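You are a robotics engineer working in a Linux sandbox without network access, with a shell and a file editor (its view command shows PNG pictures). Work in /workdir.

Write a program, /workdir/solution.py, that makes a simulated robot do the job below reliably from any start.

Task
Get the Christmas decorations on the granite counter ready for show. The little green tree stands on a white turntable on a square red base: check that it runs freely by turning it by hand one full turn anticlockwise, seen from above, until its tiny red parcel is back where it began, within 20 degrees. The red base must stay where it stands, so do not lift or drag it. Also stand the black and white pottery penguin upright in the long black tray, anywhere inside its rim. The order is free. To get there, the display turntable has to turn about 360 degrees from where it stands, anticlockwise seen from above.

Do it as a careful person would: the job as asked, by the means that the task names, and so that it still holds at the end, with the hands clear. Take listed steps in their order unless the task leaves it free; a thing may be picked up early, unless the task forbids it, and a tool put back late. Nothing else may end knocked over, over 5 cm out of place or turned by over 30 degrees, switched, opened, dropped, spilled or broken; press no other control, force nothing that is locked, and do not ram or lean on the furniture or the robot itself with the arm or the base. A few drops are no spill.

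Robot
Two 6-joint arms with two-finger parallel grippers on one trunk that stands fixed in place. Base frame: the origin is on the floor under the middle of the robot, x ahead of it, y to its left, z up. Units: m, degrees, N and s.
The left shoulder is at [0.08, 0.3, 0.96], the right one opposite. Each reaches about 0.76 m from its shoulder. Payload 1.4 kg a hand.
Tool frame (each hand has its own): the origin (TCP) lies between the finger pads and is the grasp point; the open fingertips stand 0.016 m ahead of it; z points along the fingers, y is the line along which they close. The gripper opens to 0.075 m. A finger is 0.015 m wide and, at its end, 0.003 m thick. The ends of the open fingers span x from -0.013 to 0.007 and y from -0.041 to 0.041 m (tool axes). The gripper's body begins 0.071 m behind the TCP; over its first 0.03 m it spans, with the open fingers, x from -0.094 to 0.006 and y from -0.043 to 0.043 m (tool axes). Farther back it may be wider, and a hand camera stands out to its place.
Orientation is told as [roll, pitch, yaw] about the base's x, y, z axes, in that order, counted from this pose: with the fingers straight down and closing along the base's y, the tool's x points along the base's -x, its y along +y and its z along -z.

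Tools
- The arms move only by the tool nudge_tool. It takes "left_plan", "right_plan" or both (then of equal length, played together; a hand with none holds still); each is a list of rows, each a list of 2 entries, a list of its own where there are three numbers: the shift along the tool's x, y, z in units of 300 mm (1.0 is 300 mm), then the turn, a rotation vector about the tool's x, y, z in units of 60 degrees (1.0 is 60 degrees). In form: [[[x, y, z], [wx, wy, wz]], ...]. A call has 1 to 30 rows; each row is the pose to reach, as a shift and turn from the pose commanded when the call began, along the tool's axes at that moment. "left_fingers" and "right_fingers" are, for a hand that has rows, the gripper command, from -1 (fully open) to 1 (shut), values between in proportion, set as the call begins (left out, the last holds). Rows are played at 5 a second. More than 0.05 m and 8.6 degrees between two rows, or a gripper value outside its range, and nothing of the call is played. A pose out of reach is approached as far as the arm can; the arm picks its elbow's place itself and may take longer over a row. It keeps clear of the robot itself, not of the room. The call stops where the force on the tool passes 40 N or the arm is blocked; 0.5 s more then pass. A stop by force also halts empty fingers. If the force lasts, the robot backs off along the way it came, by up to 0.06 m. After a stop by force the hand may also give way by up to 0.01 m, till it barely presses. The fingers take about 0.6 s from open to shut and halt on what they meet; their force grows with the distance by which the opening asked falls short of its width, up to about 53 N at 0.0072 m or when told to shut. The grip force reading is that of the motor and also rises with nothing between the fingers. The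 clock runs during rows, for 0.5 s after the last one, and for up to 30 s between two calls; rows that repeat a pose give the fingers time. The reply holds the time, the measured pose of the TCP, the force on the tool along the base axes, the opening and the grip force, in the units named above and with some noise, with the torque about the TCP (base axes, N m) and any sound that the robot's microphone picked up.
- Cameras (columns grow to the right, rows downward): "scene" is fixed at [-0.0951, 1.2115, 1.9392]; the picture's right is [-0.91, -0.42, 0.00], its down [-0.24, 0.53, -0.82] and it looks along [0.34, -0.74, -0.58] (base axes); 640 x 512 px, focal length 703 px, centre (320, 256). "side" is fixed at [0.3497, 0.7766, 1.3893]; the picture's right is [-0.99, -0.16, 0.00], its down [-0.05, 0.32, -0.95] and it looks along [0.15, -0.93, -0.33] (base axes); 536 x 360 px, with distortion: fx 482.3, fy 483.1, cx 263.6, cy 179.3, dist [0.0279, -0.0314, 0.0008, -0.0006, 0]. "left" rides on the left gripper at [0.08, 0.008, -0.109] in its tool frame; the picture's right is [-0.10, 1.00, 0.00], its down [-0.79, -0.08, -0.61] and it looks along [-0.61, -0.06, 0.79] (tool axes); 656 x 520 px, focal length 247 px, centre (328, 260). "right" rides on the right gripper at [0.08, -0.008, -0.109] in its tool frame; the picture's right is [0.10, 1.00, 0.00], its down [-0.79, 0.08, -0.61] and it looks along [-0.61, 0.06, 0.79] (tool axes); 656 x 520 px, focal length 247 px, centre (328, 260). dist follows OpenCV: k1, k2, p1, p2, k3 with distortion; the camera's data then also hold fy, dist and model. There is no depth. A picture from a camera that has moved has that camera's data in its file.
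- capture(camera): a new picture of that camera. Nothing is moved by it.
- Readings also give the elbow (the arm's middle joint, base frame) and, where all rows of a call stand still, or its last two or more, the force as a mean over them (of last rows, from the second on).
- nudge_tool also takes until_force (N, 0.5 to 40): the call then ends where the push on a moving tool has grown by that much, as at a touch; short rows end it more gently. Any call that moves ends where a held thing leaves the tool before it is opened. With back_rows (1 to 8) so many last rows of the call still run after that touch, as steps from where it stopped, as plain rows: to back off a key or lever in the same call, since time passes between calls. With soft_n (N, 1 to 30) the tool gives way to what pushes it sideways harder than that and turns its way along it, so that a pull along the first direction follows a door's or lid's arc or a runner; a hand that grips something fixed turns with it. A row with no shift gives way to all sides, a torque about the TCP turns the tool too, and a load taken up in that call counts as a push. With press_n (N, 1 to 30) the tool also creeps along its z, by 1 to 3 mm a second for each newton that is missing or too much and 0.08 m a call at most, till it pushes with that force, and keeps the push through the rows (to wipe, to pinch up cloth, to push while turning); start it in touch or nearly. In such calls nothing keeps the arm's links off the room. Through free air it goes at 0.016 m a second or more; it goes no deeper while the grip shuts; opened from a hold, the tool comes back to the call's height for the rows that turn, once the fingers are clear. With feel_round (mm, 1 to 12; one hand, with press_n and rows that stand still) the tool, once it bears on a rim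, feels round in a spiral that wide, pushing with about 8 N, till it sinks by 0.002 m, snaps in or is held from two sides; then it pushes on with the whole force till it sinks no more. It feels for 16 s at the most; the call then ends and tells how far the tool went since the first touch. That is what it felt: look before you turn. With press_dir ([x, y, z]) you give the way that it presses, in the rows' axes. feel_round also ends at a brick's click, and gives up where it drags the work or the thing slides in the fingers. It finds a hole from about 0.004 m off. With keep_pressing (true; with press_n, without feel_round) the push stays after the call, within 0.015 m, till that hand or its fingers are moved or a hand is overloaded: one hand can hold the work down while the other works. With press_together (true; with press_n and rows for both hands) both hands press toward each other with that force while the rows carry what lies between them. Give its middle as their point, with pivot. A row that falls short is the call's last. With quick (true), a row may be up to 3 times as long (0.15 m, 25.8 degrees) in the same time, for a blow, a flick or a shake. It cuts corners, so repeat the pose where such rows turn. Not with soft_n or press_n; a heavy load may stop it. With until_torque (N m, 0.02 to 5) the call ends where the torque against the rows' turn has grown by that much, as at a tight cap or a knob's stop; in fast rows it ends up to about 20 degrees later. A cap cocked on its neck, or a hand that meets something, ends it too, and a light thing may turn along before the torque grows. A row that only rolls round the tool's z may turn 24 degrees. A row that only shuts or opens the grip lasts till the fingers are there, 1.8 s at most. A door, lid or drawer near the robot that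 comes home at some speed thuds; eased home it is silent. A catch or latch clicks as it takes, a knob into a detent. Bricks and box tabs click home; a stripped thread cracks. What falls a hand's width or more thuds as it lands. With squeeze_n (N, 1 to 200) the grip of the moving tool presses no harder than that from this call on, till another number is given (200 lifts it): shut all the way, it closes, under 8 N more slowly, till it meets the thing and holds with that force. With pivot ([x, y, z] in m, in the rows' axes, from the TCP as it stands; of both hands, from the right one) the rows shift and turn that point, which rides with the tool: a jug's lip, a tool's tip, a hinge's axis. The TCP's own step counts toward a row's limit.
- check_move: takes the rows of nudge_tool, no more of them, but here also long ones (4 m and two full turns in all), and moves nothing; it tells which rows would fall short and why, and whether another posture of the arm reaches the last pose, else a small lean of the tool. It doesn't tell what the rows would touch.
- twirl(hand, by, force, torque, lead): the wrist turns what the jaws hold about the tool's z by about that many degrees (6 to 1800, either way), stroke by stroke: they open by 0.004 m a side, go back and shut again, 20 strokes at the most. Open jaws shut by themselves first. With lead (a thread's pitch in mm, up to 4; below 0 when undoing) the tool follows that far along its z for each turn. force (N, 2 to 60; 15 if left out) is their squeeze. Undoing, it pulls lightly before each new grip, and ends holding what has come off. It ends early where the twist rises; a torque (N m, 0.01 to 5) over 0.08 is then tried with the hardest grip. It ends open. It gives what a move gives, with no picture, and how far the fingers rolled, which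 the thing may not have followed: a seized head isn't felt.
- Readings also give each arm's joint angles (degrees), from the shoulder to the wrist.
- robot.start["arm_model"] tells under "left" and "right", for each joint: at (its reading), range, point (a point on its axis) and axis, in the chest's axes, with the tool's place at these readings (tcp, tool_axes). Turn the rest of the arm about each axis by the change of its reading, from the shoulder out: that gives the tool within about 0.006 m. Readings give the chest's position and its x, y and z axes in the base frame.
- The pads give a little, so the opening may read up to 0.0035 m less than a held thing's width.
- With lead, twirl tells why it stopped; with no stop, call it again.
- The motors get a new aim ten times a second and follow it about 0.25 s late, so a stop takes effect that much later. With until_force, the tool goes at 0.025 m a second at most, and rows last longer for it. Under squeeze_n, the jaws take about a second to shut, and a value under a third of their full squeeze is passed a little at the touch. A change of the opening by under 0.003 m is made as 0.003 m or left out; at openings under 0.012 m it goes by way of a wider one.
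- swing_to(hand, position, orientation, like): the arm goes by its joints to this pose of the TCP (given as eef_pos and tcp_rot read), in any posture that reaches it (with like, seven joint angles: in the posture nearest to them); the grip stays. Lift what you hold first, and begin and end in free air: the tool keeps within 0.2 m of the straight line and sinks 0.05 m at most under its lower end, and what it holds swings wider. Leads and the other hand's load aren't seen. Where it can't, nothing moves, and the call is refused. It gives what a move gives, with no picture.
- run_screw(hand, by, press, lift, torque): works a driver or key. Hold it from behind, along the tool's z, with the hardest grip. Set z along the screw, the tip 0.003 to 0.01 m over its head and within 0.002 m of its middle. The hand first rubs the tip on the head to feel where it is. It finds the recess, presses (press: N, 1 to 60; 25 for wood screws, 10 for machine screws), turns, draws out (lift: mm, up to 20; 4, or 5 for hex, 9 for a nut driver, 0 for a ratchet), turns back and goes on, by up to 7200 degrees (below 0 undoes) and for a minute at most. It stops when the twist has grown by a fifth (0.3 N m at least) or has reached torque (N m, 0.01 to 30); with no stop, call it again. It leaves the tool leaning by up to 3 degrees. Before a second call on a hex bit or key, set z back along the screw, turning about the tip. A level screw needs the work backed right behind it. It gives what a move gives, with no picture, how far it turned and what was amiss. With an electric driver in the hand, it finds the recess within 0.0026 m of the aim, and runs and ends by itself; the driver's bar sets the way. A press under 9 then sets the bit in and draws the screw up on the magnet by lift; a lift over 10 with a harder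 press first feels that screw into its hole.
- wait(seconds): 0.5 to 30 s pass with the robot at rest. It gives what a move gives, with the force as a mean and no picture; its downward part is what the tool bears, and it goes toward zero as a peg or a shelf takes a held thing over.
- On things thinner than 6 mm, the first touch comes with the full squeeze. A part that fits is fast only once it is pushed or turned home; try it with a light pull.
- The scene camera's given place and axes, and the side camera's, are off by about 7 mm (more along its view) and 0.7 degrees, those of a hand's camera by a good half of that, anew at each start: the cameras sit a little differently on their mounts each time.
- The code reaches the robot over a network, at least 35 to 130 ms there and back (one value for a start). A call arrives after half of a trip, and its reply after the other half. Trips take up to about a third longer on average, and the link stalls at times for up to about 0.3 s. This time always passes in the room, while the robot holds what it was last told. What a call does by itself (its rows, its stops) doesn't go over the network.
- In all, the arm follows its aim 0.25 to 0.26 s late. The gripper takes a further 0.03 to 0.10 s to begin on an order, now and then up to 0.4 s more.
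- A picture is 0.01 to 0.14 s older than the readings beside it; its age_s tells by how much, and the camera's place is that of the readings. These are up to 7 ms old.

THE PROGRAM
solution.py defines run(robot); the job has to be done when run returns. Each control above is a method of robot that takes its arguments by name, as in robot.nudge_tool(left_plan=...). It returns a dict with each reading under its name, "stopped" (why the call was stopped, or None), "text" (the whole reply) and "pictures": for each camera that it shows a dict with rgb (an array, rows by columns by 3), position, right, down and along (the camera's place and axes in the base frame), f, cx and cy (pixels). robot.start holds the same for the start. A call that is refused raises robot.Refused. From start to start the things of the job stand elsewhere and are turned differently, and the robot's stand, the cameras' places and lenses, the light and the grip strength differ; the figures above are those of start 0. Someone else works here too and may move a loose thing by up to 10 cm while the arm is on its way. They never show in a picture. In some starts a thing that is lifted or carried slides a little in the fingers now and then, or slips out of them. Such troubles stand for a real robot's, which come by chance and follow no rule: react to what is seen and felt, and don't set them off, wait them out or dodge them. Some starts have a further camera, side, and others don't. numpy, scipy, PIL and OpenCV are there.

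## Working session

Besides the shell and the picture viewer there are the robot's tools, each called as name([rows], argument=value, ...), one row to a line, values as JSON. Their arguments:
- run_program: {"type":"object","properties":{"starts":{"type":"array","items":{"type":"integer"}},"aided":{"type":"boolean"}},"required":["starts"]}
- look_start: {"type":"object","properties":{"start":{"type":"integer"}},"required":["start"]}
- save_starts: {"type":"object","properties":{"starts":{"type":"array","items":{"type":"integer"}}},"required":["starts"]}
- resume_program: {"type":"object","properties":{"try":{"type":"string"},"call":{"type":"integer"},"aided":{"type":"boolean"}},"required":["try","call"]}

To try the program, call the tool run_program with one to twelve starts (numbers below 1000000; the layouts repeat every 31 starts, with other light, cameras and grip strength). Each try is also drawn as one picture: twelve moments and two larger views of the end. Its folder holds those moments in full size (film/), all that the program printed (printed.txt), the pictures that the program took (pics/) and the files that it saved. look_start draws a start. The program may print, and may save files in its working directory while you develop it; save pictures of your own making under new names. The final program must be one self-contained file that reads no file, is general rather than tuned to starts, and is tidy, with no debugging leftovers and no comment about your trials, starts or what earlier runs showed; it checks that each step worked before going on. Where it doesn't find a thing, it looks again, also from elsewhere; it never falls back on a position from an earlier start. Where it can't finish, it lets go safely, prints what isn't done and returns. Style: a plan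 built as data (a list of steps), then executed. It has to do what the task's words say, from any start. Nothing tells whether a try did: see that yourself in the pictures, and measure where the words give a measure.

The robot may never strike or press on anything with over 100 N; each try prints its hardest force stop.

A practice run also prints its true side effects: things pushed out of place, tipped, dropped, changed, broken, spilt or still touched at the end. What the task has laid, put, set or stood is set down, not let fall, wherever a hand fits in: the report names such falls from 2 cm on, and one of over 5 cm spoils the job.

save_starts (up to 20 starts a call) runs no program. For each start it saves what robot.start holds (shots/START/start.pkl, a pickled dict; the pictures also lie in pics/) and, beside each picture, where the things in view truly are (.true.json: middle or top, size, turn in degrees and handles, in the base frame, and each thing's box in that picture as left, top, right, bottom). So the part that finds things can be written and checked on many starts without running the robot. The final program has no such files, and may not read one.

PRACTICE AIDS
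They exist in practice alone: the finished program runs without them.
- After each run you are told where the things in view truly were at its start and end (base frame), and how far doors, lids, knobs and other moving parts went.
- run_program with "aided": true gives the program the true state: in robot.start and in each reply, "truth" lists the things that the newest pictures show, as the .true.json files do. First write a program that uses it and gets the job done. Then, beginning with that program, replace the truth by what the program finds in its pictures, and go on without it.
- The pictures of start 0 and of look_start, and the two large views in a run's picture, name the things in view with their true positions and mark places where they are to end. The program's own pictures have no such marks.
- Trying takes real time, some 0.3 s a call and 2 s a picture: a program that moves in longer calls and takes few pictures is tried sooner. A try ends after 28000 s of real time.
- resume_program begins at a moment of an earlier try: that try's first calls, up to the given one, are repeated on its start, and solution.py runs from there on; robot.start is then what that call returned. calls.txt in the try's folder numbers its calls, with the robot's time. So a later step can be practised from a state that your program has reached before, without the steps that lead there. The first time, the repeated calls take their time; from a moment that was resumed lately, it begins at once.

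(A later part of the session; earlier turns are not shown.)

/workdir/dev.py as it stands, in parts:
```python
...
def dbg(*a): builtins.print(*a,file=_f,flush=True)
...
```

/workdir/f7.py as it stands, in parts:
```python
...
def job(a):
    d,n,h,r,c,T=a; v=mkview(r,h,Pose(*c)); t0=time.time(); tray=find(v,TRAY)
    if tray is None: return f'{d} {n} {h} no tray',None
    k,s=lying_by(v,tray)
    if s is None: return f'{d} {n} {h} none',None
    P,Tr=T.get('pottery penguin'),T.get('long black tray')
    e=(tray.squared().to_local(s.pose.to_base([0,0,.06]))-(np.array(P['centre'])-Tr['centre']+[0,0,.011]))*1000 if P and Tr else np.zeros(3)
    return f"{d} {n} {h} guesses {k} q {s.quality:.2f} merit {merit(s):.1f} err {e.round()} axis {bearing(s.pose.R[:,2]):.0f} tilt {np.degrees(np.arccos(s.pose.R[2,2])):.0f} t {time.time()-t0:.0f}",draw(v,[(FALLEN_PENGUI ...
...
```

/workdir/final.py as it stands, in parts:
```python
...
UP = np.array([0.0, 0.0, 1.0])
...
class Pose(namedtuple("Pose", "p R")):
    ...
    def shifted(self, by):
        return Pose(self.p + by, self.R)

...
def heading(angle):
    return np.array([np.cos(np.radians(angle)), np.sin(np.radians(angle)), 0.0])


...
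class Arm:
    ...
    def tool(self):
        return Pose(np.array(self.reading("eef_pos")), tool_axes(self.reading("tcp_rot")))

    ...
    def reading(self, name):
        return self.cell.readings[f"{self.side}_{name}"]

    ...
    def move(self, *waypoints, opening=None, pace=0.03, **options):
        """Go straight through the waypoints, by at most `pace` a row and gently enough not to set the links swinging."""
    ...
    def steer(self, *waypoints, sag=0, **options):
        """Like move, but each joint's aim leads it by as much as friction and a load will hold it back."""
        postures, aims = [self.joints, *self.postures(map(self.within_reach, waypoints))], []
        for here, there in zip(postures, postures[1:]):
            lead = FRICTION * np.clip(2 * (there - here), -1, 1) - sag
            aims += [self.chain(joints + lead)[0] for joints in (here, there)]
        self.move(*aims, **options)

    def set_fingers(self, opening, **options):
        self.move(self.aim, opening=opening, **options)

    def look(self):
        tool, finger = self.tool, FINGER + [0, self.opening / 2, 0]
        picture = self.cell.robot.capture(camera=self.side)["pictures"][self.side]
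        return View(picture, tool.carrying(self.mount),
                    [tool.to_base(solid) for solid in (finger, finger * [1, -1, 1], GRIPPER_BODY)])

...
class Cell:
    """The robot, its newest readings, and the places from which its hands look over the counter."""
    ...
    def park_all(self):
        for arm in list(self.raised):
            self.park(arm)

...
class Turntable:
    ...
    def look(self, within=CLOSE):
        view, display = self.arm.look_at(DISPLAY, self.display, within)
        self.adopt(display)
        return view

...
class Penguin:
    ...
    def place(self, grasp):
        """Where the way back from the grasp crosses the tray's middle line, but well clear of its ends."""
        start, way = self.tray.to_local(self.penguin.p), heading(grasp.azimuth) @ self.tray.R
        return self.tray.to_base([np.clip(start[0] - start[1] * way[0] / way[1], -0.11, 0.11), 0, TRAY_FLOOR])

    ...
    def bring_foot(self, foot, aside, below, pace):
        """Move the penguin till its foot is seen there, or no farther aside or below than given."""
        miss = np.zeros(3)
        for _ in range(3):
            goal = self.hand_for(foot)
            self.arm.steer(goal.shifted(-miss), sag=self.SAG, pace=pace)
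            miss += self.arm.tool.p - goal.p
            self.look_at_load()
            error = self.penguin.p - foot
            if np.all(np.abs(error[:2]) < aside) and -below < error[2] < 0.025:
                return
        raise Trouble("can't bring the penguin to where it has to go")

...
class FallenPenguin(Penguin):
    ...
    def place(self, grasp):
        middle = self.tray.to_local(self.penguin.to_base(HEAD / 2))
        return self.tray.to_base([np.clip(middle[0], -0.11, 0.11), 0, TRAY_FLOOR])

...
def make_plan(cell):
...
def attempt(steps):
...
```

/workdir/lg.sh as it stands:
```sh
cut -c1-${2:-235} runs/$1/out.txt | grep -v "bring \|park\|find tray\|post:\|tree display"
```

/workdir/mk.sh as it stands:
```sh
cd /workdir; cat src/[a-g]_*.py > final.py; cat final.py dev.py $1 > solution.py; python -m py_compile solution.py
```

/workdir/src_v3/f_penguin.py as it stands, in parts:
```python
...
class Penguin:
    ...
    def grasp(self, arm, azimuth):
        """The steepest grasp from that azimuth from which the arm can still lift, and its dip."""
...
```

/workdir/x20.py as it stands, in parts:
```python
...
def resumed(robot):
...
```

resume_program(try="053_start11", call=45, aided=true)

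```text
start 11: the program ran to its end; ended at 242 s after 33 calls; force stops 0; side effects: none; picture: runs/113_start11/film.png
truly, at the start (base frame, m): display turntable middle [0.55, 0.069, 1.014], turned to 0.0 degrees (shut 0.0, open 360.0); pottery penguin middle [0.673, -0.154, 0.994], turned -163.0 degrees; black tray top [0.55, -0.245, 0.938], turned -90.0 degrees; long black tray middle [0.55, -0.245, 0.945], turned -90.0 degrees; turning display switch middle [0.545, 0.133, 0.958], slid to 0.0 (shut 0.0, open 0.01); tall cookie tin middle [0.6, 0.315, 1.048], turned -90.0 degrees; turning tree display middle [0.55, 0.07, 0.959], turned -90.0 degrees; left stocking holder middle [0.245, -0.69, 0.893], turned -90.0 degrees; cookie tin lid middle [0.6, 0.315, 1.155], turned -90.0 degrees; stocking loop middle [0.21, -0.691, 0.844], turned -91.0 degrees; near cupboard right door middle [0.493, -0.27, 0.509], turned to 0.0 degrees (shut 0.0, open 88.0); near cupboard left door middle [0.493, 0.248, 0.509], turned to 0.0 degrees (shut 0.0, open 88.0)
truly, at the end (base frame, m): display turntable middle [0.55, 0.069, 1.014], turned to 0.0 degrees (shut 0.0, open 360.0); pottery penguin middle [0.555, -0.129, 0.998], turned 133.0 degrees; black tray top [0.55, -0.245, 0.938], turned -90.0 degrees; long black tray middle [0.55, -0.245, 0.945], turned -90.0 degrees; turning display switch middle [0.545, 0.133, 0.958], slid to 0.0 (shut 0.0, open 0.01); tall cookie tin middle [0.6, 0.315, 1.048], turned -90.0 degrees; turning tree display middle [0.55, 0.07, 0.959], turned -90.0 degrees; cookie tin lid middle [0.6, 0.315, 1.155], turned -90.0 degrees
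truly, parts that move: display turntable turns from 0 (shut) to 360 (open) degrees: 0 at the start, 0 to 0 on the way, 0 at the end; turning display switch slides from 0 (shut) to 10 (open) mm: 0 at the start, 0 to 0 on the way, 0 at the end; near cupboard right door turns from 0 (shut) to 88 (open) degrees: 0 at the start, 0 to 0 on the way, 0 at the end; near cupboard left door turns from 0 (shut) to 88 (open) degrees: 0 at the start, 0 to 0 on the way, 0 at the end
The penguin stands in the tray, 1 mm from its middle line.
```

```bash
cd /workdir; for r in 112_start234 113_start11; do echo == $r; sh lg.sh $r 200 | grep "grip\|lift\|HANG"; done; echo; sh lg.sh 106_start318 220 | tail -50
```

```text
== 112_start234
#13 t=138.3 grip r at [ 0.6187 -0.1052  0.9848] dip 46 az -5 lag [-0.4  1.6  4.6] [ 0.2 -0.4 -0.1] F [0.7, 1.2, 1.4] w 0.0411 g 38.1 el 30.5 
#15 t=144.4 lift r at [ 0.5432 -0.1197  1.0849] dip 36 az 13 lag [ -2.9  -1.3 -20.6] [-1.8  3.2  0.2] F [5.2, 2.7, 1.1] w 0.0411 g 30.0 el 73.4 
#16 t=146.2 lift r at [ 0.5432 -0.1197  1.0848] dip 36 az 13 lag [ -2.9  -1.3 -20.7] [-1.8  3.2  0.2] F [4.5, 2.7, -0.7] w 0.0411 g 30.6 el 73.4 
#17 t=151.2 lift r at [ 0.5403 -0.1212  1.0811] dip 18 az 12 lag [ -2.2  -2.1 -26. ] [-1.5  4.3 -0.1] F [4.5, 1.9, -1.8] w 0.0411 g 30.3 el 103.2 
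#18 t=156.2 lift r at [ 0.5363 -0.1224  1.0827] dip -1 az 12 lag [ -1.4  -1.2 -17.9] [-1.6  3.7  0.1] F [0.1, -0.5, 0.4] w 0.0411 g 30.8 el 123.5 
    HANG dip -9 q 0.69 tilt 8 head [-2.  1. 10.] | true [0.53, -0.12, 1.051] 7
== 113_start11
#14 t=191.9 grip r at [ 0.6188 -0.1424  0.9908] dip 51 az 35 lag [ 0.5 -1.4  7.9] [ 0.2 -0.7  0. ] F [3.9, 0.6, 3.9] w 0.0409 g 33.3 el 28.7 
#16 t=198.7 lift r at [ 0.5418 -0.1348  1.0869] dip 37 az 11 lag [ -3.4  -1.7 -21.6] [-1.1  3.9 -0.1] F [1.4, 0.1, -2.7] w 0.0409 g 33.5 el 74.1 
#17 t=200.4 lift r at [ 0.5418 -0.1347  1.0871] dip 37 az 11 lag [ -3.4  -1.6 -21.4] [-1.1  3.9 -0.1] F [1.1, 0.3, -3.6] w 0.0409 g 33.8 el 74.1 
#18 t=205.5 lift r at [ 0.5388 -0.1363  1.0851] dip 19 az 11 lag [ -2.   -1.4 -24.9] [-1.6  4.8  0. ] F [4.0, 2.1, -0.4] w 0.0409 g 33.3 el 103.2 
#19 t=210.4 lift r at [ 0.5345 -0.1381  1.0818] dip -0 az 11 lag [ -0.5  -1.7 -22.4] [-1.8  4.5  0.1] F [0.0, -1.0, -2.2] w 0.0409 g 33.0 el 124.6 
    HANG dip 19 q 0.79 tilt 19 head [ 2.  1. 13.] | true [0.561, -0.132, 1.045] 20

    GRASP right az 18 dip 16 roll 0 short 0.016 gaps [  8. 198.  17.   8. 220.  36.] sides (0.0375, 0.0375) penguin [ 0.754  -0.0553  0.9454] yaw 60 place [ 0.5666 -0.1162  0.9459] post [-0.045 -0.117  0.004]
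#60 t=409.7 approach r at [ 0.7171 -0.0584  1.0849] dip 14 az 17 lag [-0.8 -1.8  7.3] [-0.1 -0.8  0.2] F [-7.1, -4.1, -2.9] w 0.0749 g 0.0 el 30.6 
    follow penguin: [ 0.754  -0.0554  0.945 ] tilt 5 q 0.94 l 0.69 yaw 59 head in tool [30.3  1.7 41. ] | true [0.75, -0.052, 0.994] 58.0 0
    GRASP right az 18 dip 16 roll 0 short 0.013 gaps [  7. 197.  17.   8. 220.  36.] sides (0.0375, 0.0375) penguin [ 0.754  -0.0554  0.945 ] yaw 59 place [ 0.5666 -0.1163  0.9448] post [-0.045 -0.117  0.004]
#62 t=413.5 reach_head r at [ 0.736  -0.0536  1.0492] dip 14 az 17 lag [-1.6  0.1  5.2] [-0.2  0.1 -0.2] F [-2.7, -1.3, -0.6] w 0.0749 g 0.0 el 27.6 
    follow penguin: [ 0.753  -0.0553  0.9444] tilt 5 q 0.78 l 0.56 yaw 59 head in tool [ 1.4  1.  12.4] | true [0.75, -0.052, 0.994] 58.0 0
#64 t=417.2 grip r at [ 0.7377 -0.0529  1.0422] dip 14 az 17 lag [ 0.1  0.8 -1.8] [-0.2  0.1 -0. ] F [3.6, 1.5, 1.5] w 0.0414 g 26.9 el 29.2 
    follow penguin: [ 0.7537 -0.0543  0.9451] tilt 5 q 0.79 l 0.60 yaw 60 head in tool [-5.4  0.5  8.2] | true [0.75, -0.052, 0.995] 58.0 0
#66 t=420.7 lift/bring_foot r at [ 0.722  -0.0588  1.0698] dip 15 az 17 lag [ -0.5   0.9 -38.9] [-2.1  4.9  0.1] F [8.2, 3.5, -0.2] w 0.0414 g 26.5 el 30.8 
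    follow penguin: [ 0.7353 -0.0617  0.9725] tilt 4 q 0.81 l 0.62 yaw 59 head in tool [-5.5  0.4  8.4] | true [0.734, -0.059, 1.02] 58.0 1
#68 t=426.7 carry/bring_foot r at [ 0.5543 -0.1117  1.1005] dip 9 az 17 lag [ 6.2 -0.2 -6.3] [-0.7  0.9  0.2] F [0.3, 0.5, -0.8] w 0.0364 g 0.1 el 106.1 stopped in row 23 (right hand): the held thing left the tool; the c
>>> Carry: the right arm fell short (stopped in row 23 (right hand): the held thing left the tool; the commanded pose is now the measured one).
#69 t=428.7 withdraw/let_go r at [ 0.5544 -0.112   1.1006] dip 9 az 17 lag [ 0.1 -0.3  0.1] [ 0.   0.  -0.1] F [-0.4, -0.1, 0.0] w 0.0749 g 0.1 el 106.1 
#70 t=432.6 withdraw/let_go r at [ 0.497  -0.1306  1.1571] dip 9 az 16 lag [4.2 1.5 1.5] [-0.  -0.5 -0.1] F [3.5, 1.4, 2.5] w 0.0749 g 0.0 el 106.7 
    find penguin: NONE | true [0.51, -0.117, 0.974] 82.0 84
    find penguin: NONE | true [0.51, -0.117, 0.974] 82.0 84
    find penguin: NONE | true [0.51, -0.117, 0.974] 82.0 84
>>> Check landing: can't find the penguin and the tray.
    find penguin: NONE | true [0.51, -0.117, 0.974] 82.0 84
    find penguin: NONE | true [0.51, -0.117, 0.974] 82.0 84
    find penguin: NONE | true [0.51, -0.117, 0.974] 82.0 84
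    find penguin: NONE | true [0.51, -0.117, 0.974] 82.0 84
    find penguin: NONE | true [0.51, -0.117, 0.974] 82.0 84
    find penguin: NONE | true [0.51, -0.117, 0.974] 82.0 84
>>> Survey: can't find the penguin standing within reach.
    lying c [ 0.5263 -0.1148  0.9755] axis 180 tilt 87 q 0.64 | true [0.51, -0.117, 0.974] 84
    GRASP right az -6 dip 65 roll 0 short 0.009 gaps [  9. 227. 155.  30. 117. 277.  71.  58.] sides (0.0375, 0.0375) penguin [ 0.5862 -0.1151  0.9721] yaw 3 place [ 0.5488 -0.1163  0.9453] post [ 0.118 -0.048 -0.025]
    lying c [ 0.5271 -0.1164  0.9792] axis 180 tilt 87 q 0.64 | true [0.51, -0.117, 0.974] 84
    GRASP right az -6 dip 65 roll 0 short 0.009 gaps [ 10. 227. 162.  29. 118. 277.  76.  58.] sides (0.0375, 0.0375) penguin [ 0.5871 -0.1166  0.9763] yaw 3 place [ 0.5512 -0.1178  0.9484] post [ 0.117 -0.048 -0.025]
#101 t=565.2 approach r at [ 0.4416 -0.1129  1.0706] dip 65 az -7 lag [-1.8  1.1  3. ] [ 0.1 -0.7  0.5] F [-5.0, -2.9, -3.8] w 0.0749 g 0.1 el 44.1 
    track c [ 0.5287 -0.1118  0.9695] moved [  2.   4. -10.] axis -180 tilt 87 q 0.69 head in tool [ -0.    6.6 109.1] | true [0.51, -0.117, 0.974] 84
#103 t=570.3 approach r at [ 0.4534 -0.1087  1.0389] dip 65 az -5 lag [ 0.3  0.9 -2.1] [-0.2  0.2 -0.1] F [2.5, 2.5, 1.6] w 0.0749 g 0.1 el 54.3 
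    track c [ 0.5185 -0.1117  0.9768] moved [-10.  -1.   8.] axis -179 tilt 86 q 0.68 head in tool [ 3.2 -1.6 64.4] | true [0.51, -0.117, 0.974] 84
#105 t=575.3 approach r at [ 0.454  -0.1099  1.0229] dip 65 az -5 lag [ 0.   2.2 -3.4] [0.  0.3 0.2] F [4.7, 3.2, 1.9] w 0.0749 g 0.1 el 60.4 
    track c [ 0.5185 -0.1121  0.9768] moved [ 0. -0.  0.] axis -179 tilt 86 q 0.59 head in tool [-3.  -1.2 49.4] | true [0.51, -0.117, 0.974] 84
#107 t=581.2 reach_head r at [ 0.4715 -0.1111  0.9841] dip 65 az -6 lag [0.3 2.  6.7] [ 0.1 -1.  -0.4] F [0.6, 0.7, 1.6] w 0.0749 g 0.0 el 65.5 
    track c [ 0.5157 -0.1112  0.9767] moved [-3.  1.  0.] axis -179 tilt 86 q 0.48 head in tool [-1.3 -0.7  5.6] | true [0.51, -0.117, 0.974] 84
#109 t=587.7 grip r at [ 0.4707 -0.1105  0.9786] dip 66 az -6 lag [-0.5  2.6  1.2] [ 0.3 -0.1  0.1] F [-4.8, -2.3, 0.7] w 0.0425 g 13.4 el 65.9 
    follow penguin: NONE | true [0.51, -0.116, 0.974] 81.0 84
#111 t=593.0 lift r at [ 0.5329 -0.1105  1.0829] dip 38 az 13 lag [ -6.5  -0.4 -28.5] [-1.8  4.8 -0.1] F [-0.1, 1.0, -4.4] w 0.0425 g 13.7 el 73.0 
#112 t=598.1 lift r at [ 0.5312 -0.112   1.0821] dip 20 az 13 lag [ -3.   -1.6 -28.7] [-2.1  5.   0.2] F [4.9, 2.1, -0.9] w 0.0425 g 12.6 el 102.0 
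#113 t=603.1 lift r at [ 0.5299 -0.1134  1.088 ] dip -0 az 13 lag [ -1.1  -0.8 -23.2] [-1.8  4.4 -0. ] F [2.2, -0.2, -1.3] w 0.0425 g 13.8 el 122.5 
    HANG dip -8 tilt 9 head [  9.   5. -13.] | true [0.551, -0.115, 1.116] 150
>>> Lift: the penguin doesn't swing upright.
#115 t=610.3 withdraw/put_back r at [ 0.4946 -0.1148  1.02  ] dip 32 az 7 lag [ -9.5  -4.8 -19.2] [-1.8  3.4  0.4] F [-2.8, -2.2, -4.5] w 0.0418 g 8.9 el 105.1 
#116 t=616.3 withdraw/put_back r at [ 0.4677 -0.1081  0.9826] dip 65 az -6 lag [0.5 1.3 3.7] [-0.  -0.7  0.3] F [-5.1, -1.8, -2.2] w 0.0418 g 9.1 el 67.2 
#117 t=618.4 withdraw/let_go r at [ 0.4678 -0.1081  0.9825] dip 65 az -6 lag [0.6 1.3 3.6] [ 0.1 -0.7  0.2] F [-4.7, -2.1, -2.2] w 0.0745 g 0.0 el 67.2 
#118 t=622.4 withdraw/let_go r at [ 0.4072 -0.1038  1.0371] dip 65 az -8 lag [ 4.1  1.  -3.9] [-0.1  0.3  0. ] F [4.1, 2.1, 2.1] w 0.0745 g 0.1 el 67.4 
>>> Not done: stand the penguin in the tray.
TRUTH {'name': 'pottery penguin', 'centre': [0.508, -0.118, 0.974], 'size': [0.082, 0.067, 0.121], 'yaw': 79.0, 'tilt': 85, 'foot_top_z': [0.916, 1.032]}
```

```bash
cd /workdir; cat x20.py > x22.py; cat >> x22.py <<'E'
def _probe(self):
    arm=self.arm
    def tell(s):
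        arm.look(); T=_TRUTH.get('pottery penguin',{}); dbg('PROBE',s,T.get('centre'),T.get('tilt'),T.get('foot_top_z'),'w',arm.opening,'g',arm.reading('grasp_force'))
    tell('gripped')
    t=arm.tool; place=self.place(self.grasp)
    for h in (0.03,0.06,0.09,0.115):
        arm.steer(t.shifted(h*UP+min(h/0.09,1)*(place-t.p)*[1,1,0]),sag=self.SAG,pace=0.012); tell(f'up {h}')
    for q in (8,5,3,2):
        arm.set_fingers(self.SHUT,squeeze_n=q); arm.cell.readings=arm.cell.robot.wait(seconds=1.5); tell(f'squeeze {q}')
def _run(robot):
    cell=resumed(robot); job=make_plan(cell)[3]; p=job.steps[0].__self__
    attempt(job.steps[:4]); 
    try: _probe(p)
    except Trouble as e: dbg('PROBE',e)
E
sh mk.sh x22.py
```

```text
(no output)
```

resume_program(try="040_start234", call=20, aided=true)

```text
start 234: the program ran to its end; ended at 167 s after 35 calls; force stops 0; side effects: penguin figurine is still touched; picture: runs/114_start234/film.png
truly, at the start (base frame, m): display turntable middle [0.55, 0.177, 1.014], turned to 0.0 degrees (shut 0.0, open 360.0); pottery penguin middle [0.648, -0.118, 0.994], turned -120.0 degrees; black tray top [0.55, -0.137, 0.938], turned -90.0 degrees; turning display switch middle [0.545, 0.241, 0.958], slid to 0.0 (shut 0.0, open 0.01); turning tree display middle [0.55, 0.178, 0.959], turned -90.0 degrees; long black tray middle [0.55, -0.137, 0.945], turned -90.0 degrees; large pine cone middle [0.395, -0.585, 1.011], turned -90.0 degrees; tall cookie tin middle [0.6, 0.423, 1.048], turned -90.0 degrees; left christmas stocking middle [0.212, -0.538, 0.558], its own corners [[0.249, -0.442, 0.457], [0.196, -0.58, 0.342], [0.167, -0.652, 0.735], [0.212, -0.538, 0.821]], 20% lying open; cookie tin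 lid middle [0.6, 0.423, 1.155], turned -90.0 degrees; near cupboard left door middle [0.493, 0.398, 0.509], turned to 0.0 degrees (shut 0.0, open 88.0)
truly, at the end (base frame, m): display turntable middle [0.55, 0.177, 1.014], turned to 0.0 degrees (shut 0.0, open 360.0); pottery penguin middle [0.546, -0.122, 1.06], turned -116.0 degrees; black tray top [0.55, -0.137, 0.938], turned -90.0 degrees; long black tray middle [0.55, -0.137, 0.945], turned -90.0 degrees; turning display switch middle [0.545, 0.241, 0.958], slid to 0.0 (shut 0.0, open 0.01); turning tree display middle [0.55, 0.178, 0.959], turned -90.0 degrees; tall cookie tin middle [0.6, 0.423, 1.048], turned -90.0 degrees; ceramic cottage middle [0.75, 0.147, 1.354], turned -90.0 degrees; cookie tin lid middle [0.6, 0.423, 1.155], turned -90.0 degrees; near cupboard left door middle [0.493, 0.398, 0.509], turned to 0.0 degrees (shut 0.0, open 88.0)
truly, parts that move: display turntable turns from 0 (shut) to 360 (open) degrees: 0 at the start, 0 to 0 on the way, 0 at the end; turning display switch slides from 0 (shut) to 10 (open) mm: 0 at the start, 0 to 0 on the way, 0 at the end; near cupboard left door turns from 0 (shut) to 88 (open) degrees: 0 at the start, 0 to 0 on the way, 0 at the end
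```

```bash
cd /workdir; d=$(ls runs | tail -1); echo $d; sh lg.sh $d 200 | grep -A40 " grip "
```

```text
114_start234
#13 t=138.6 grip r at [ 0.6205 -0.105   0.9838] dip 46 az -5 lag [1.4 1.6 3.7] [ 0.2 -0.8 -0.3] F [-0.6, 0.6, 0.3] w 0.0417 g 13.0 el 31.0 
    follow penguin: NONE | true [0.585, -0.108, 0.977] -88.0 81
PROBE gripped [0.585, -0.108, 0.977] 81 [0.915, 1.038] w 0.0417 g 13.0
#16 t=141.9  r at [ 0.602  -0.1055  1.0224] dip 44 az -4 lag [  0.4   0.2 -16.1] [-0.5  2.   0.3] F [6.7, 3.0, 1.3] w 0.0414 g 11.6 el 37.3 
PROBE up 0.03 [0.576, -0.113, 0.996] 51 [0.917, 1.075] w 0.0414 g 11.6
#18 t=144.6  r at [ 0.5781 -0.1093  1.0483] dip 45 az -4 lag [ -0.    0.8 -19.3] [-0.3  2.5  0.4] F [7.0, 2.6, 0.1] w 0.0414 g 12.2 el 40.5 
PROBE up 0.06 [0.572, -0.116, 1.007] 19 [0.935, 1.08] w 0.0414 g 12.2
#20 t=147.4  r at [ 0.5545 -0.1133  1.0864] dip 44 az -3 lag [ -1.7   0.3 -19.4] [-0.8  3.2  0.4] F [8.1, 3.3, 1.6] w 0.0414 g 12.0 el 37.2 
PROBE up 0.09 [0.549, -0.12, 1.046] 18 [0.974, 1.117] w 0.0414 g 12.0
#22 t=150.2  r at [ 0.5447 -0.1176  1.0991] dip 45 az -4 lag [ -1.7   0.6 -16.2] [-0.5  2.7  0.1] F [4.2, 1.2, -0.6] w 0.0414 g 12.1 el 30.8 
PROBE up 0.115 [0.539, -0.123, 1.059] 19 [0.986, 1.131] w 0.0414 g 12.1
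#24 t=152.2  r at [ 0.5447 -0.1171  1.099 ] dip 45 az -4 lag [ -1.7   1.1 -16.3] [-0.5  2.7  0.2] F [-0.2, 0.1, -3.7] w 0.0414 g 12.1 el 30.8 
PROBE squeeze 8 [0.539, -0.123, 1.059] 19 [0.987, 1.131] w 0.0414 g 12.0
#27 t=156.2  r at [ 0.5436 -0.1174  1.1017] dip 45 az -4 lag [ -2.8   0.8 -13.6] [-0.5  2.6  0.3] F [-0.6, 1.2, -2.4] w 0.0417 g 5.7 el 30.0 
PROBE squeeze 5 [0.546, -0.123, 1.06] 13 [0.989, 1.13] w 0.0417 g 6.1
#30 t=160.3  r at [ 0.5436 -0.1174  1.1017] dip 45 az -4 lag [ -2.8   0.8 -13.6] [-0.5  2.6  0.3] F [0.5, -0.1, -3.0] w 0.0417 g 5.7 el 30.0 
PROBE squeeze 3 [0.546, -0.123, 1.06] 13 [0.989, 1.13] w 0.0417 g 5.9
#33 t=164.3  r at [ 0.5436 -0.1174  1.1018] dip 45 az -4 lag [ -2.8   0.8 -13.5] [-0.5  2.6  0.3] F [-1.0, -0.9, -1.9] w 0.0417 g 5.8 el 30.0 
PROBE squeeze 2 [0.546, -0.122, 1.06] 13 [0.989, 1.131] w 0.0417 g 6.1
```

```bash
cd /workdir; cat x3.py; cat > x23.py <<'E'


def _topple(self):
    """dev only: lay the penguin down with its head toward the robot"""
    arm=self.arm; rng=np.random.default_rng(int(1e4*abs(arm.tool.p[1]))+int(self.cell.readings['t']*10))
    az=self.grasp.azimuth+rng.uniform(-25,25); t=arm.tool; self.in_hand=None
    arm.set_fingers(self.SHUT,squeeze_n=12)
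    arm.steer(t.shifted(0.022*heading(az)+0.012*UP),sag=self.SAG,pace=0.01)
    arm.steer(t.shifted(0.022*heading(az)-0.004*UP),pace=0.01)
    arm.steer(t.shifted(-0.015*heading(az)-0.004*UP),t.shifted(-0.04*heading(az)-0.012*UP),pace=0.01)
    arm.set_fingers(0.075)
    arm.move(arm.aim.shifted(0.07*UP-0.03*heading(az))); self.close_by=False
    arm.look(); dbg('TOPPLED',_TRUTH.get('pottery penguin'))
def _run(robot):
    plan=make_plan(Cell(robot)); j=plan[1]; p=j.steps[0].__self__
    if not attempt(j.steps[:7]): attempt([j.back_off]); return
    try: _topple(p)
    except Trouble as e: dbg('topple',e)
    p.in_hand=None; p.cell.park_all()
    job=plan[3]
    for _ in range(2):
        ok=attempt(job.steps); attempt([job.back_off])
        if ok: break
    dbg('TRUTH',_TRUTH.get('pottery penguin'))
E
sh mk.sh x23.py
```

```text
ROUNDS=3
_plan=make_plan
def make_plan(cell): return _plan(cell)[1:]
```

run_program(starts=[1,2,4,5], aided=true)

```text
start 1: the program ran to its end; ended at 360 s after 69 calls; force stops 0; side effects: none; picture: runs/115_start1/film.png
truly, at the start (base frame, m): display turntable middle [0.55, 0.269, 1.014], turned to 0.0 degrees (shut 0.0, open 360.0); pottery penguin middle [0.648, -0.027, 0.994], turned -120.0 degrees; black tray top [0.55, -0.045, 0.938], turned -90.0 degrees; left stocking holder middle [0.245, -0.49, 0.893], turned -90.0 degrees; turning tree display middle [0.55, 0.27, 0.959], turned -90.0 degrees; long black tray middle [0.55, -0.045, 0.945], turned -90.0 degrees; tall cookie tin middle [0.6, 0.515, 1.048], turned -90.0 degrees; left christmas stocking middle [0.212, -0.488, 0.558], its own corners [[0.249, -0.392, 0.457], [0.196, -0.53, 0.342], [0.167, -0.602, 0.735], [0.212, -0.488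, 0.821]], 20% lying open; near cupboard left door middle [0.493, 0.448, 0.509], turned to 0.0 degrees (shut 0.0, open 88.0)
truly, at the end (base frame, m): display turntable middle [0.55, 0.269, 1.014], turned to 0.0 degrees (shut 0.0, open 360.0); pottery penguin middle [0.532, 0.042, 0.998], turned -118.0 degrees; black tray top [0.547, -0.044, 0.938], turned -90.0 degrees; turning tree display middle [0.55, 0.27, 0.959], turned -90.0 degrees; left stocking holder middle [0.245, -0.49, 0.893], turned -90.0 degrees; long black tray middle [0.547, -0.044, 0.945], turned -90.0 degrees; tall cookie tin middle [0.6, 0.515, 1.048], turned -90.0 degrees; cookie tin lid middle [0.6, 0.515, 1.155], turned -90.0 degrees
truly, parts that move: display turntable turns from 0 (shut) to 360 (open) degrees: 0 at the start, 0 to 0 on the way, 0 at the end; near cupboard left door turns from 0 (shut) to 88 (open) degrees: 0 at the start, 0 to 0 on the way, 0 at the end
Survey: can't find the penguin lying within reach.
Survey: can't find the penguin lying within reach.

start 2: the program ran to its end; ended at 332 s after 70 calls; force stops 0; side effects: none; picture: runs/115_start2/film.png
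truly, at the start (base frame, m): display turntable middle [0.55, 0.202, 1.014], turned to 0.0 degrees (shut 0.0, open 360.0); pottery penguin middle [0.675, -0.042, 0.994], turned -90.0 degrees; black tray top [0.55, -0.112, 0.938], turned -90.0 degrees; left stocking holder middle [0.245, -0.54, 0.893], turned -90.0 degrees; turning tree display middle [0.55, 0.203, 0.959], turned -90.0 degrees; long black tray middle [0.55, -0.112, 0.945], turned -90.0 degrees; tall cookie tin middle [0.6, 0.448, 1.048], turned -90.0 degrees; left christmas stocking middle [0.212, -0.538, 0.558], its own corners [[0.249, -0.442, 0.457], [0.196, -0.58, 0.342], [0.167, -0.652, 0.735], [0.212, -0.538, 0.821]], 20% lying open; cookie tin lid middle [0.6, 0.448, 1.155], turned -90.0 degrees; near cupboard left door middle [0.493, 0.398, 0.509], turned to 0.0 degrees (shut 0.0, open 88.0)
truly, at the end (base frame, m): display turntable middle [0.55, 0.202, 1.014], turned to 0.0 degrees (shut 0.0, open 360.0); pottery penguin middle [0.537, -0.043, 0.998], turned -90.0 degrees; turning display switch middle [0.545, 0.266, 0.958], slid to 0.0 (shut 0.0, open 0.01); turning tree display middle [0.55, 0.203, 0.959], turned -90.0 degrees; long black tray middle [0.55, -0.112, 0.945], turned -90.0 degrees; tall cookie tin middle [0.6, 0.448, 1.048], turned -90.0 degrees; left stocking holder middle [0.245, -0.54, 0.893], turned -90.0 degrees; cookie tin lid middle [0.6, 0.448, 1.155], turned -90.0 degrees; stocking loop middle [0.21, -0.541, 0.844], turned -91.0 degrees
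truly, parts that move: display turntable turns from 0 (shut) to 360 (open) degrees: 0 at the start, 0 to 0 on the way, 0 at the end; near cupboard left door turns from 0 (shut) to 88 (open) degrees: 0 at the start, 0 to 0 on the way, 0 at the end; turning display switch slides from 0 (shut) to 10 (open) mm: 0 at the start, 0 to 0 on the way, 0 at the end
Survey: can't find the penguin lying within reach.
Survey: can't find the penguin lying within reach.

start 4: the program ran to its end; ended at 61 s after 13 calls; force stops 0; side effects: none; picture: runs/115_start4/film.png
truly, at the start (base frame, m): display turntable middle [0.55, 0.285, 1.014], turned to 0.0 degrees (shut 0.0, open 360.0); pottery penguin middle [0.675, 0.027, 0.994], turned 74.0 degrees; black tray top [0.55, -0.029, 0.938], turned -90.0 degrees; left stocking holder middle [0.245, -0.49, 0.893], turned -90.0 degrees; turning tree display middle [0.55, 0.286, 0.959], turned -90.0 degrees; turning display switch middle [0.545, 0.349, 0.958], slid to 0.0 (shut 0.0, open 0.01); stocking loop middle [0.21, -0.491, 0.844], turned -91.0 degrees; long black tray middle [0.55, -0.029, 0.945], turned -90.0 degrees; left christmas stocking middle [0.212, -0.488, 0.558], its own corners [[0.249, -0.392, 0.457], [0.196, -0.53, 0.342], [0.167, -0.602, 0.735], [0.212, -0.488, 0.821]], 20% lying open; tall cookie tin middle [0.6, 0.53, 1.048], turned -90.0 degrees; near cupboard left door middle [0.493, 0.448, 0.509], turned to 0.0 degrees (shut 0.0, open 88.0)
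truly, at the end (base frame, m): display turntable middle [0.55, 0.285, 1.014], turned to 0.0 degrees (shut 0.0, open 360.0); pottery penguin middle [0.733, 0.001, 0.994], turned 73.0 degrees; black tray top [0.55, -0.029, 0.938], turned -90.0 degrees; turning tree display middle [0.55, 0.286, 0.959], turned -90.0 degrees; turning display switch middle [0.545, 0.349, 0.958], slid to 0.0 (shut 0.0, open 0.01); left stocking holder middle [0.245, -0.49, 0.893], turned -90.0 degrees; long black tray middle [0.55, -0.029, 0.945], turned -90.0 degrees; stocking loop middle [0.21, -0.491, 0.844], turned -91.0 degrees; tall cookie tin middle [0.6, 0.53, 1.048], turned -90.0 degrees; cookie tin lid middle [0.6, 0.53, 1.155], turned -90.0 degrees
truly, parts that move: display turntable turns from 0 (shut) to 360 (open) degrees: 0 at the start, 0 to 0 on the way, 0 at the end; turning display switch slides from 0 (shut) to 10 (open) mm: 0 at the start, 0 to 0 on the way, 0 at the end; near cupboard left door turns from 0 (shut) to 88 (open) degrees: 0 at the start, 0 to 0 on the way, 0 at the end
Approach: the penguin is no longer where it stood.

start 5: the program ran to its end; ended at 61 s after 13 calls; force stops 0; side effects: none; picture: runs/115_start5/film.png
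truly, at the start (base frame, m): display turntable middle [0.55, 0.257, 1.014], turned to 0.0 degrees (shut 0.0, open 360.0); pottery penguin middle [0.683, -0.006, 0.994], turned -171.0 degrees; black tray top [0.55, -0.057, 0.938], turned -90.0 degrees; left stocking holder middle [0.245, -0.49, 0.893], turned -90.0 degrees; turning display switch middle [0.545, 0.321, 0.958], slid to 0.0 (shut 0.0, open 0.01); turning tree display middle [0.55, 0.258, 0.959], turned -90.0 degrees; stocking loop middle [0.21, -0.491, 0.844], turned -91.0 degrees; long black tray middle [0.55, -0.057, 0.945], turned -90.0 degrees; tall cookie tin middle [0.6, 0.503, 1.048], turned -90.0 degrees; left christmas stocking middle [0.212, -0.488, 0.558], its own corners [[0.249, -0.392, 0.457], [0.196, -0.53, 0.342], [0.167, -0.602, 0.735], [0.212, -0.488, 0.821]], 20% lying open; near cupboard left door middle [0.493, 0.448, 0.509], turned to 0.0 degrees (shut 0.0, open 88.0)
truly, at the end (base frame, m): display turntable middle [0.55, 0.257, 1.014], turned to 0.0 degrees (shut 0.0, open 360.0); pottery penguin middle [0.777, 0.016, 0.994], turned -154.0 degrees; black tray top [0.55, -0.057, 0.938], turned -90.0 degrees; turning tree display middle [0.55, 0.258, 0.959], turned -90.0 degrees; turning display switch middle [0.545, 0.321, 0.958], slid to 0.0 (shut 0.0, open 0.01); long black tray middle [0.55, -0.057, 0.945], turned -90.0 degrees; left stocking holder middle [0.245, -0.49, 0.893], turned -90.0 degrees; stocking loop middle [0.21, -0.491, 0.844], turned -91.0 degrees; tall cookie tin middle [0.6, 0.503, 1.048], turned -90.0 degrees; cookie tin lid middle [0.6, 0.503, 1.155], turned -90.0 degrees
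truly, parts that move: display turntable turns from 0 (shut) to 360 (open) degrees: 0 at the start, 0 to 0 on the way, 0 at the end; turning display switch slides from 0 (shut) to 10 (open) mm: 0 at the start, 0 to 0 on the way, 0 at the end; near cupboard left door turns from 0 (shut) to 88 (open) degrees: 0 at the start, 0 to 0 on the way, 0 at the end
Approach: the penguin is no longer where it stood.
```

```bash
cd /workdir; python - <<'E'
s=open('x23.py').read()
s=s.replace("t.shifted(-0.04*heading(az)-0.012*UP),pace=0.01)","t.shifted(-0.045*heading(az)-0.004*UP),t.shifted(-0.085*heading(az)-0.03*UP),pace=0.008)")
s=s.replace("""    arm.steer(t.shifted(0.022*heading(az)+0.012*UP),sag=self.SAG,pace=0.01)
    arm.steer(t.shifted(0.022*heading(az)-0.004*UP),pace=0.01)
""","")
s=s.replace("    if not attempt(j.steps[:7]): attempt([j.back_off]); return\n","""    for _ in range(3):
        if attempt(j.steps[:7]): break
        attempt([j.back_off])
    else: return
""")
open('x23.py','w').write(s)
E
sh mk.sh x23.py
```

```text
(no output)
```

run_program(starts=[1,2,4], aided=true)

```text
start 1: the program ran to its end; ended at 337 s after 63 calls; force stops 0; side effects: none; picture: runs/116_start1/film.png
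truly, at the start (base frame, m): display turntable middle [0.55, 0.269, 1.014], turned to 0.0 degrees (shut 0.0, open 360.0); pottery penguin middle [0.648, -0.027, 0.994], turned -120.0 degrees; black tray top [0.55, -0.045, 0.938], turned -90.0 degrees; left stocking holder middle [0.245, -0.49, 0.893], turned -90.0 degrees; turning tree display middle [0.55, 0.27, 0.959], turned -90.0 degrees; long black tray middle [0.55, -0.045, 0.945], turned -90.0 degrees; tall cookie tin middle [0.6, 0.515, 1.048], turned -90.0 degrees; left christmas stocking middle [0.212, -0.488, 0.558], its own corners [[0.249, -0.392, 0.457], [0.196, -0.53, 0.342], [0.167, -0.602, 0.735], [0.212, -0.488, 0.821]], 20% lying open; near cupboard left door middle [0.493, 0.448, 0.509], turned to 0.0 degrees (shut 0.0, open 88.0)
truly, at the end (base frame, m): display turntable middle [0.55, 0.269, 1.014], turned to 0.0 degrees (shut 0.0, open 360.0); pottery penguin middle [0.501, -0.036, 0.998], turned -114.0 degrees; black tray top [0.514, -0.047, 0.938], turned -84.0 degrees; turning tree display middle [0.55, 0.27, 0.959], turned -90.0 degrees; long black tray middle [0.514, -0.047, 0.945], turned -84.0 degrees; left stocking holder middle [0.245, -0.49, 0.893], turned -90.0 degrees; tall cookie tin middle [0.6, 0.515, 1.048], turned -90.0 degrees; cookie tin lid middle [0.6, 0.515, 1.155], turned -90.0 degrees
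truly, parts that move: display turntable turns from 0 (shut) to 360 (open) degrees: 0 at the start, 0 to 0 on the way, 0 at the end; near cupboard left door turns from 0 (shut) to 88 (open) degrees: 0 at the start, 0 to 0 on the way, 0 at the end
Survey: can't find the penguin lying within reach.
Survey: can't find the penguin lying within reach.

start 2: the program ran to its end; ended at 337 s after 93 calls; force stops 0; side effects: penguin figurine tipped; penguin figurine on the floor; penguin figurine was dropped, not set down; pottery penguin was let fall 97 cm into its place; picture: runs/116_start2/film.png
truly, at the start (base frame, m): display turntable middle [0.55, 0.202, 1.014], turned to 0.0 degrees (shut 0.0, open 360.0); pottery penguin middle [0.675, -0.042, 0.994], turned -90.0 degrees; black tray top [0.55, -0.112, 0.938], turned -90.0 degrees; left stocking holder middle [0.245, -0.54, 0.893], turned -90.0 degrees; turning tree display middle [0.55, 0.203, 0.959], turned -90.0 degrees; long black tray middle [0.55, -0.112, 0.945], turned -90.0 degrees; tall cookie tin middle [0.6, 0.448, 1.048], turned -90.0 degrees; left christmas stocking middle [0.212, -0.538, 0.558], its own corners [[0.249, -0.442, 0.457], [0.196, -0.58, 0.342], [0.167, -0.652, 0.735], [0.212, -0.538, 0.821]], 20% lying open; cookie tin lid middle [0.6, 0.448, 1.155], turned -90.0 degrees; near cupboard left door middle [0.493, 0.398, 0.509], turned to 0.0 degrees (shut 0.0, open 88.0)
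truly, at the end (base frame, m): display turntable middle [0.55, 0.202, 1.014], turned to 0.0 degrees (shut 0.0, open 360.0); pottery penguin middle [0.202, -0.046, 0.027], turned -87.0 degrees; turning display switch middle [0.545, 0.266, 0.958], slid to 0.0 (shut 0.0, open 0.01); long black tray middle [0.522, -0.11, 0.945], turned -82.0 degrees; turning tree display middle [0.55, 0.203, 0.959], turned -90.0 degrees; tall cookie tin middle [0.6, 0.448, 1.048], turned -90.0 degrees; left stocking holder middle [0.245, -0.54, 0.893], turned -90.0 degrees; cookie tin lid middle [0.6, 0.448, 1.155], turned -90.0 degrees; stocking loop middle [0.21, -0.541, 0.844], turned -91.0 degrees
truly, parts that move: display turntable turns from 0 (shut) to 360 (open) degrees: 0 at the start, 0 to 0 on the way, 0 at the end; near cupboard left door turns from 0 (shut) to 88 (open) degrees: 0 at the start, 0 to 0 on the way, 0 at the end; turning display switch slides from 0 (shut) to 10 (open) mm: 0 at the start, 0 to 0 on the way, 0 at the end
Approach: the penguin is no longer where it stood.
Reach head: something holds the hand back.
Survey: can't find the penguin lying within reach.
Survey: can't find the penguin lying within reach.

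start 4: the program ran to its end; ended at 483 s after 114 calls; force stops 0; side effects: none; picture: runs/116_start4/film.png
truly, at the start (base frame, m): display turntable middle [0.55, 0.285, 1.014], turned to 0.0 degrees (shut 0.0, open 360.0); pottery penguin middle [0.675, 0.027, 0.994], turned 74.0 degrees; black tray top [0.55, -0.029, 0.938], turned -90.0 degrees; left stocking holder middle [0.245, -0.49, 0.893], turned -90.0 degrees; turning tree display middle [0.55, 0.286, 0.959], turned -90.0 degrees; turning display switch middle [0.545, 0.349, 0.958], slid to 0.0 (shut 0.0, open 0.01); stocking loop middle [0.21, -0.491, 0.844], turned -91.0 degrees; long black tray middle [0.55, -0.029, 0.945], turned -90.0 degrees; left christmas stocking middle [0.212, -0.488, 0.558], its own corners [[0.249, -0.392, 0.457], [0.196, -0.53, 0.342], [0.167, -0.602, 0.735], [0.212, -0.488, 0.821]], 20% lying open; tall cookie tin middle [0.6, 0.53, 1.048], turned -90.0 degrees; near cupboard left door middle [0.493, 0.448, 0.509], turned to 0.0 degrees (shut 0.0, open 88.0)
truly, at the end (base frame, m): display turntable middle [0.55, 0.285, 1.014], turned to 0.0 degrees (shut 0.0, open 360.0); pottery penguin middle [0.553, 0.079, 0.998], turned 114.0 degrees; black tray top [0.55, -0.029, 0.938], turned -90.0 degrees; turning tree display middle [0.55, 0.286, 0.959], turned -90.0 degrees; turning display switch middle [0.545, 0.349, 0.958], slid to 0.0 (shut 0.0, open 0.01); left stocking holder middle [0.245, -0.49, 0.893], turned -90.0 degrees; long black tray middle [0.55, -0.029, 0.945], turned -90.0 degrees; stocking loop middle [0.21, -0.491, 0.844], turned -91.0 degrees; tall cookie tin middle [0.6, 0.53, 1.048], turned -90.0 degrees; cookie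 tin lid middle [0.6, 0.53, 1.155], turned -90.0 degrees
truly, parts that move: display turntable turns from 0 (shut) to 360 (open) degrees: 0 at the start, 0 to 0 on the way, 0 at the end; turning display switch slides from 0 (shut) to 10 (open) mm: 0 at the start, 0 to 0 on the way, 0 at the end; near cupboard left door turns from 0 (shut) to 88 (open) degrees: 0 at the start, 0 to 0 on the way, 0 at the end
Lift: the penguin doesn't swing upright.
The penguin stands in the tray, 2 mm from its middle line.
```

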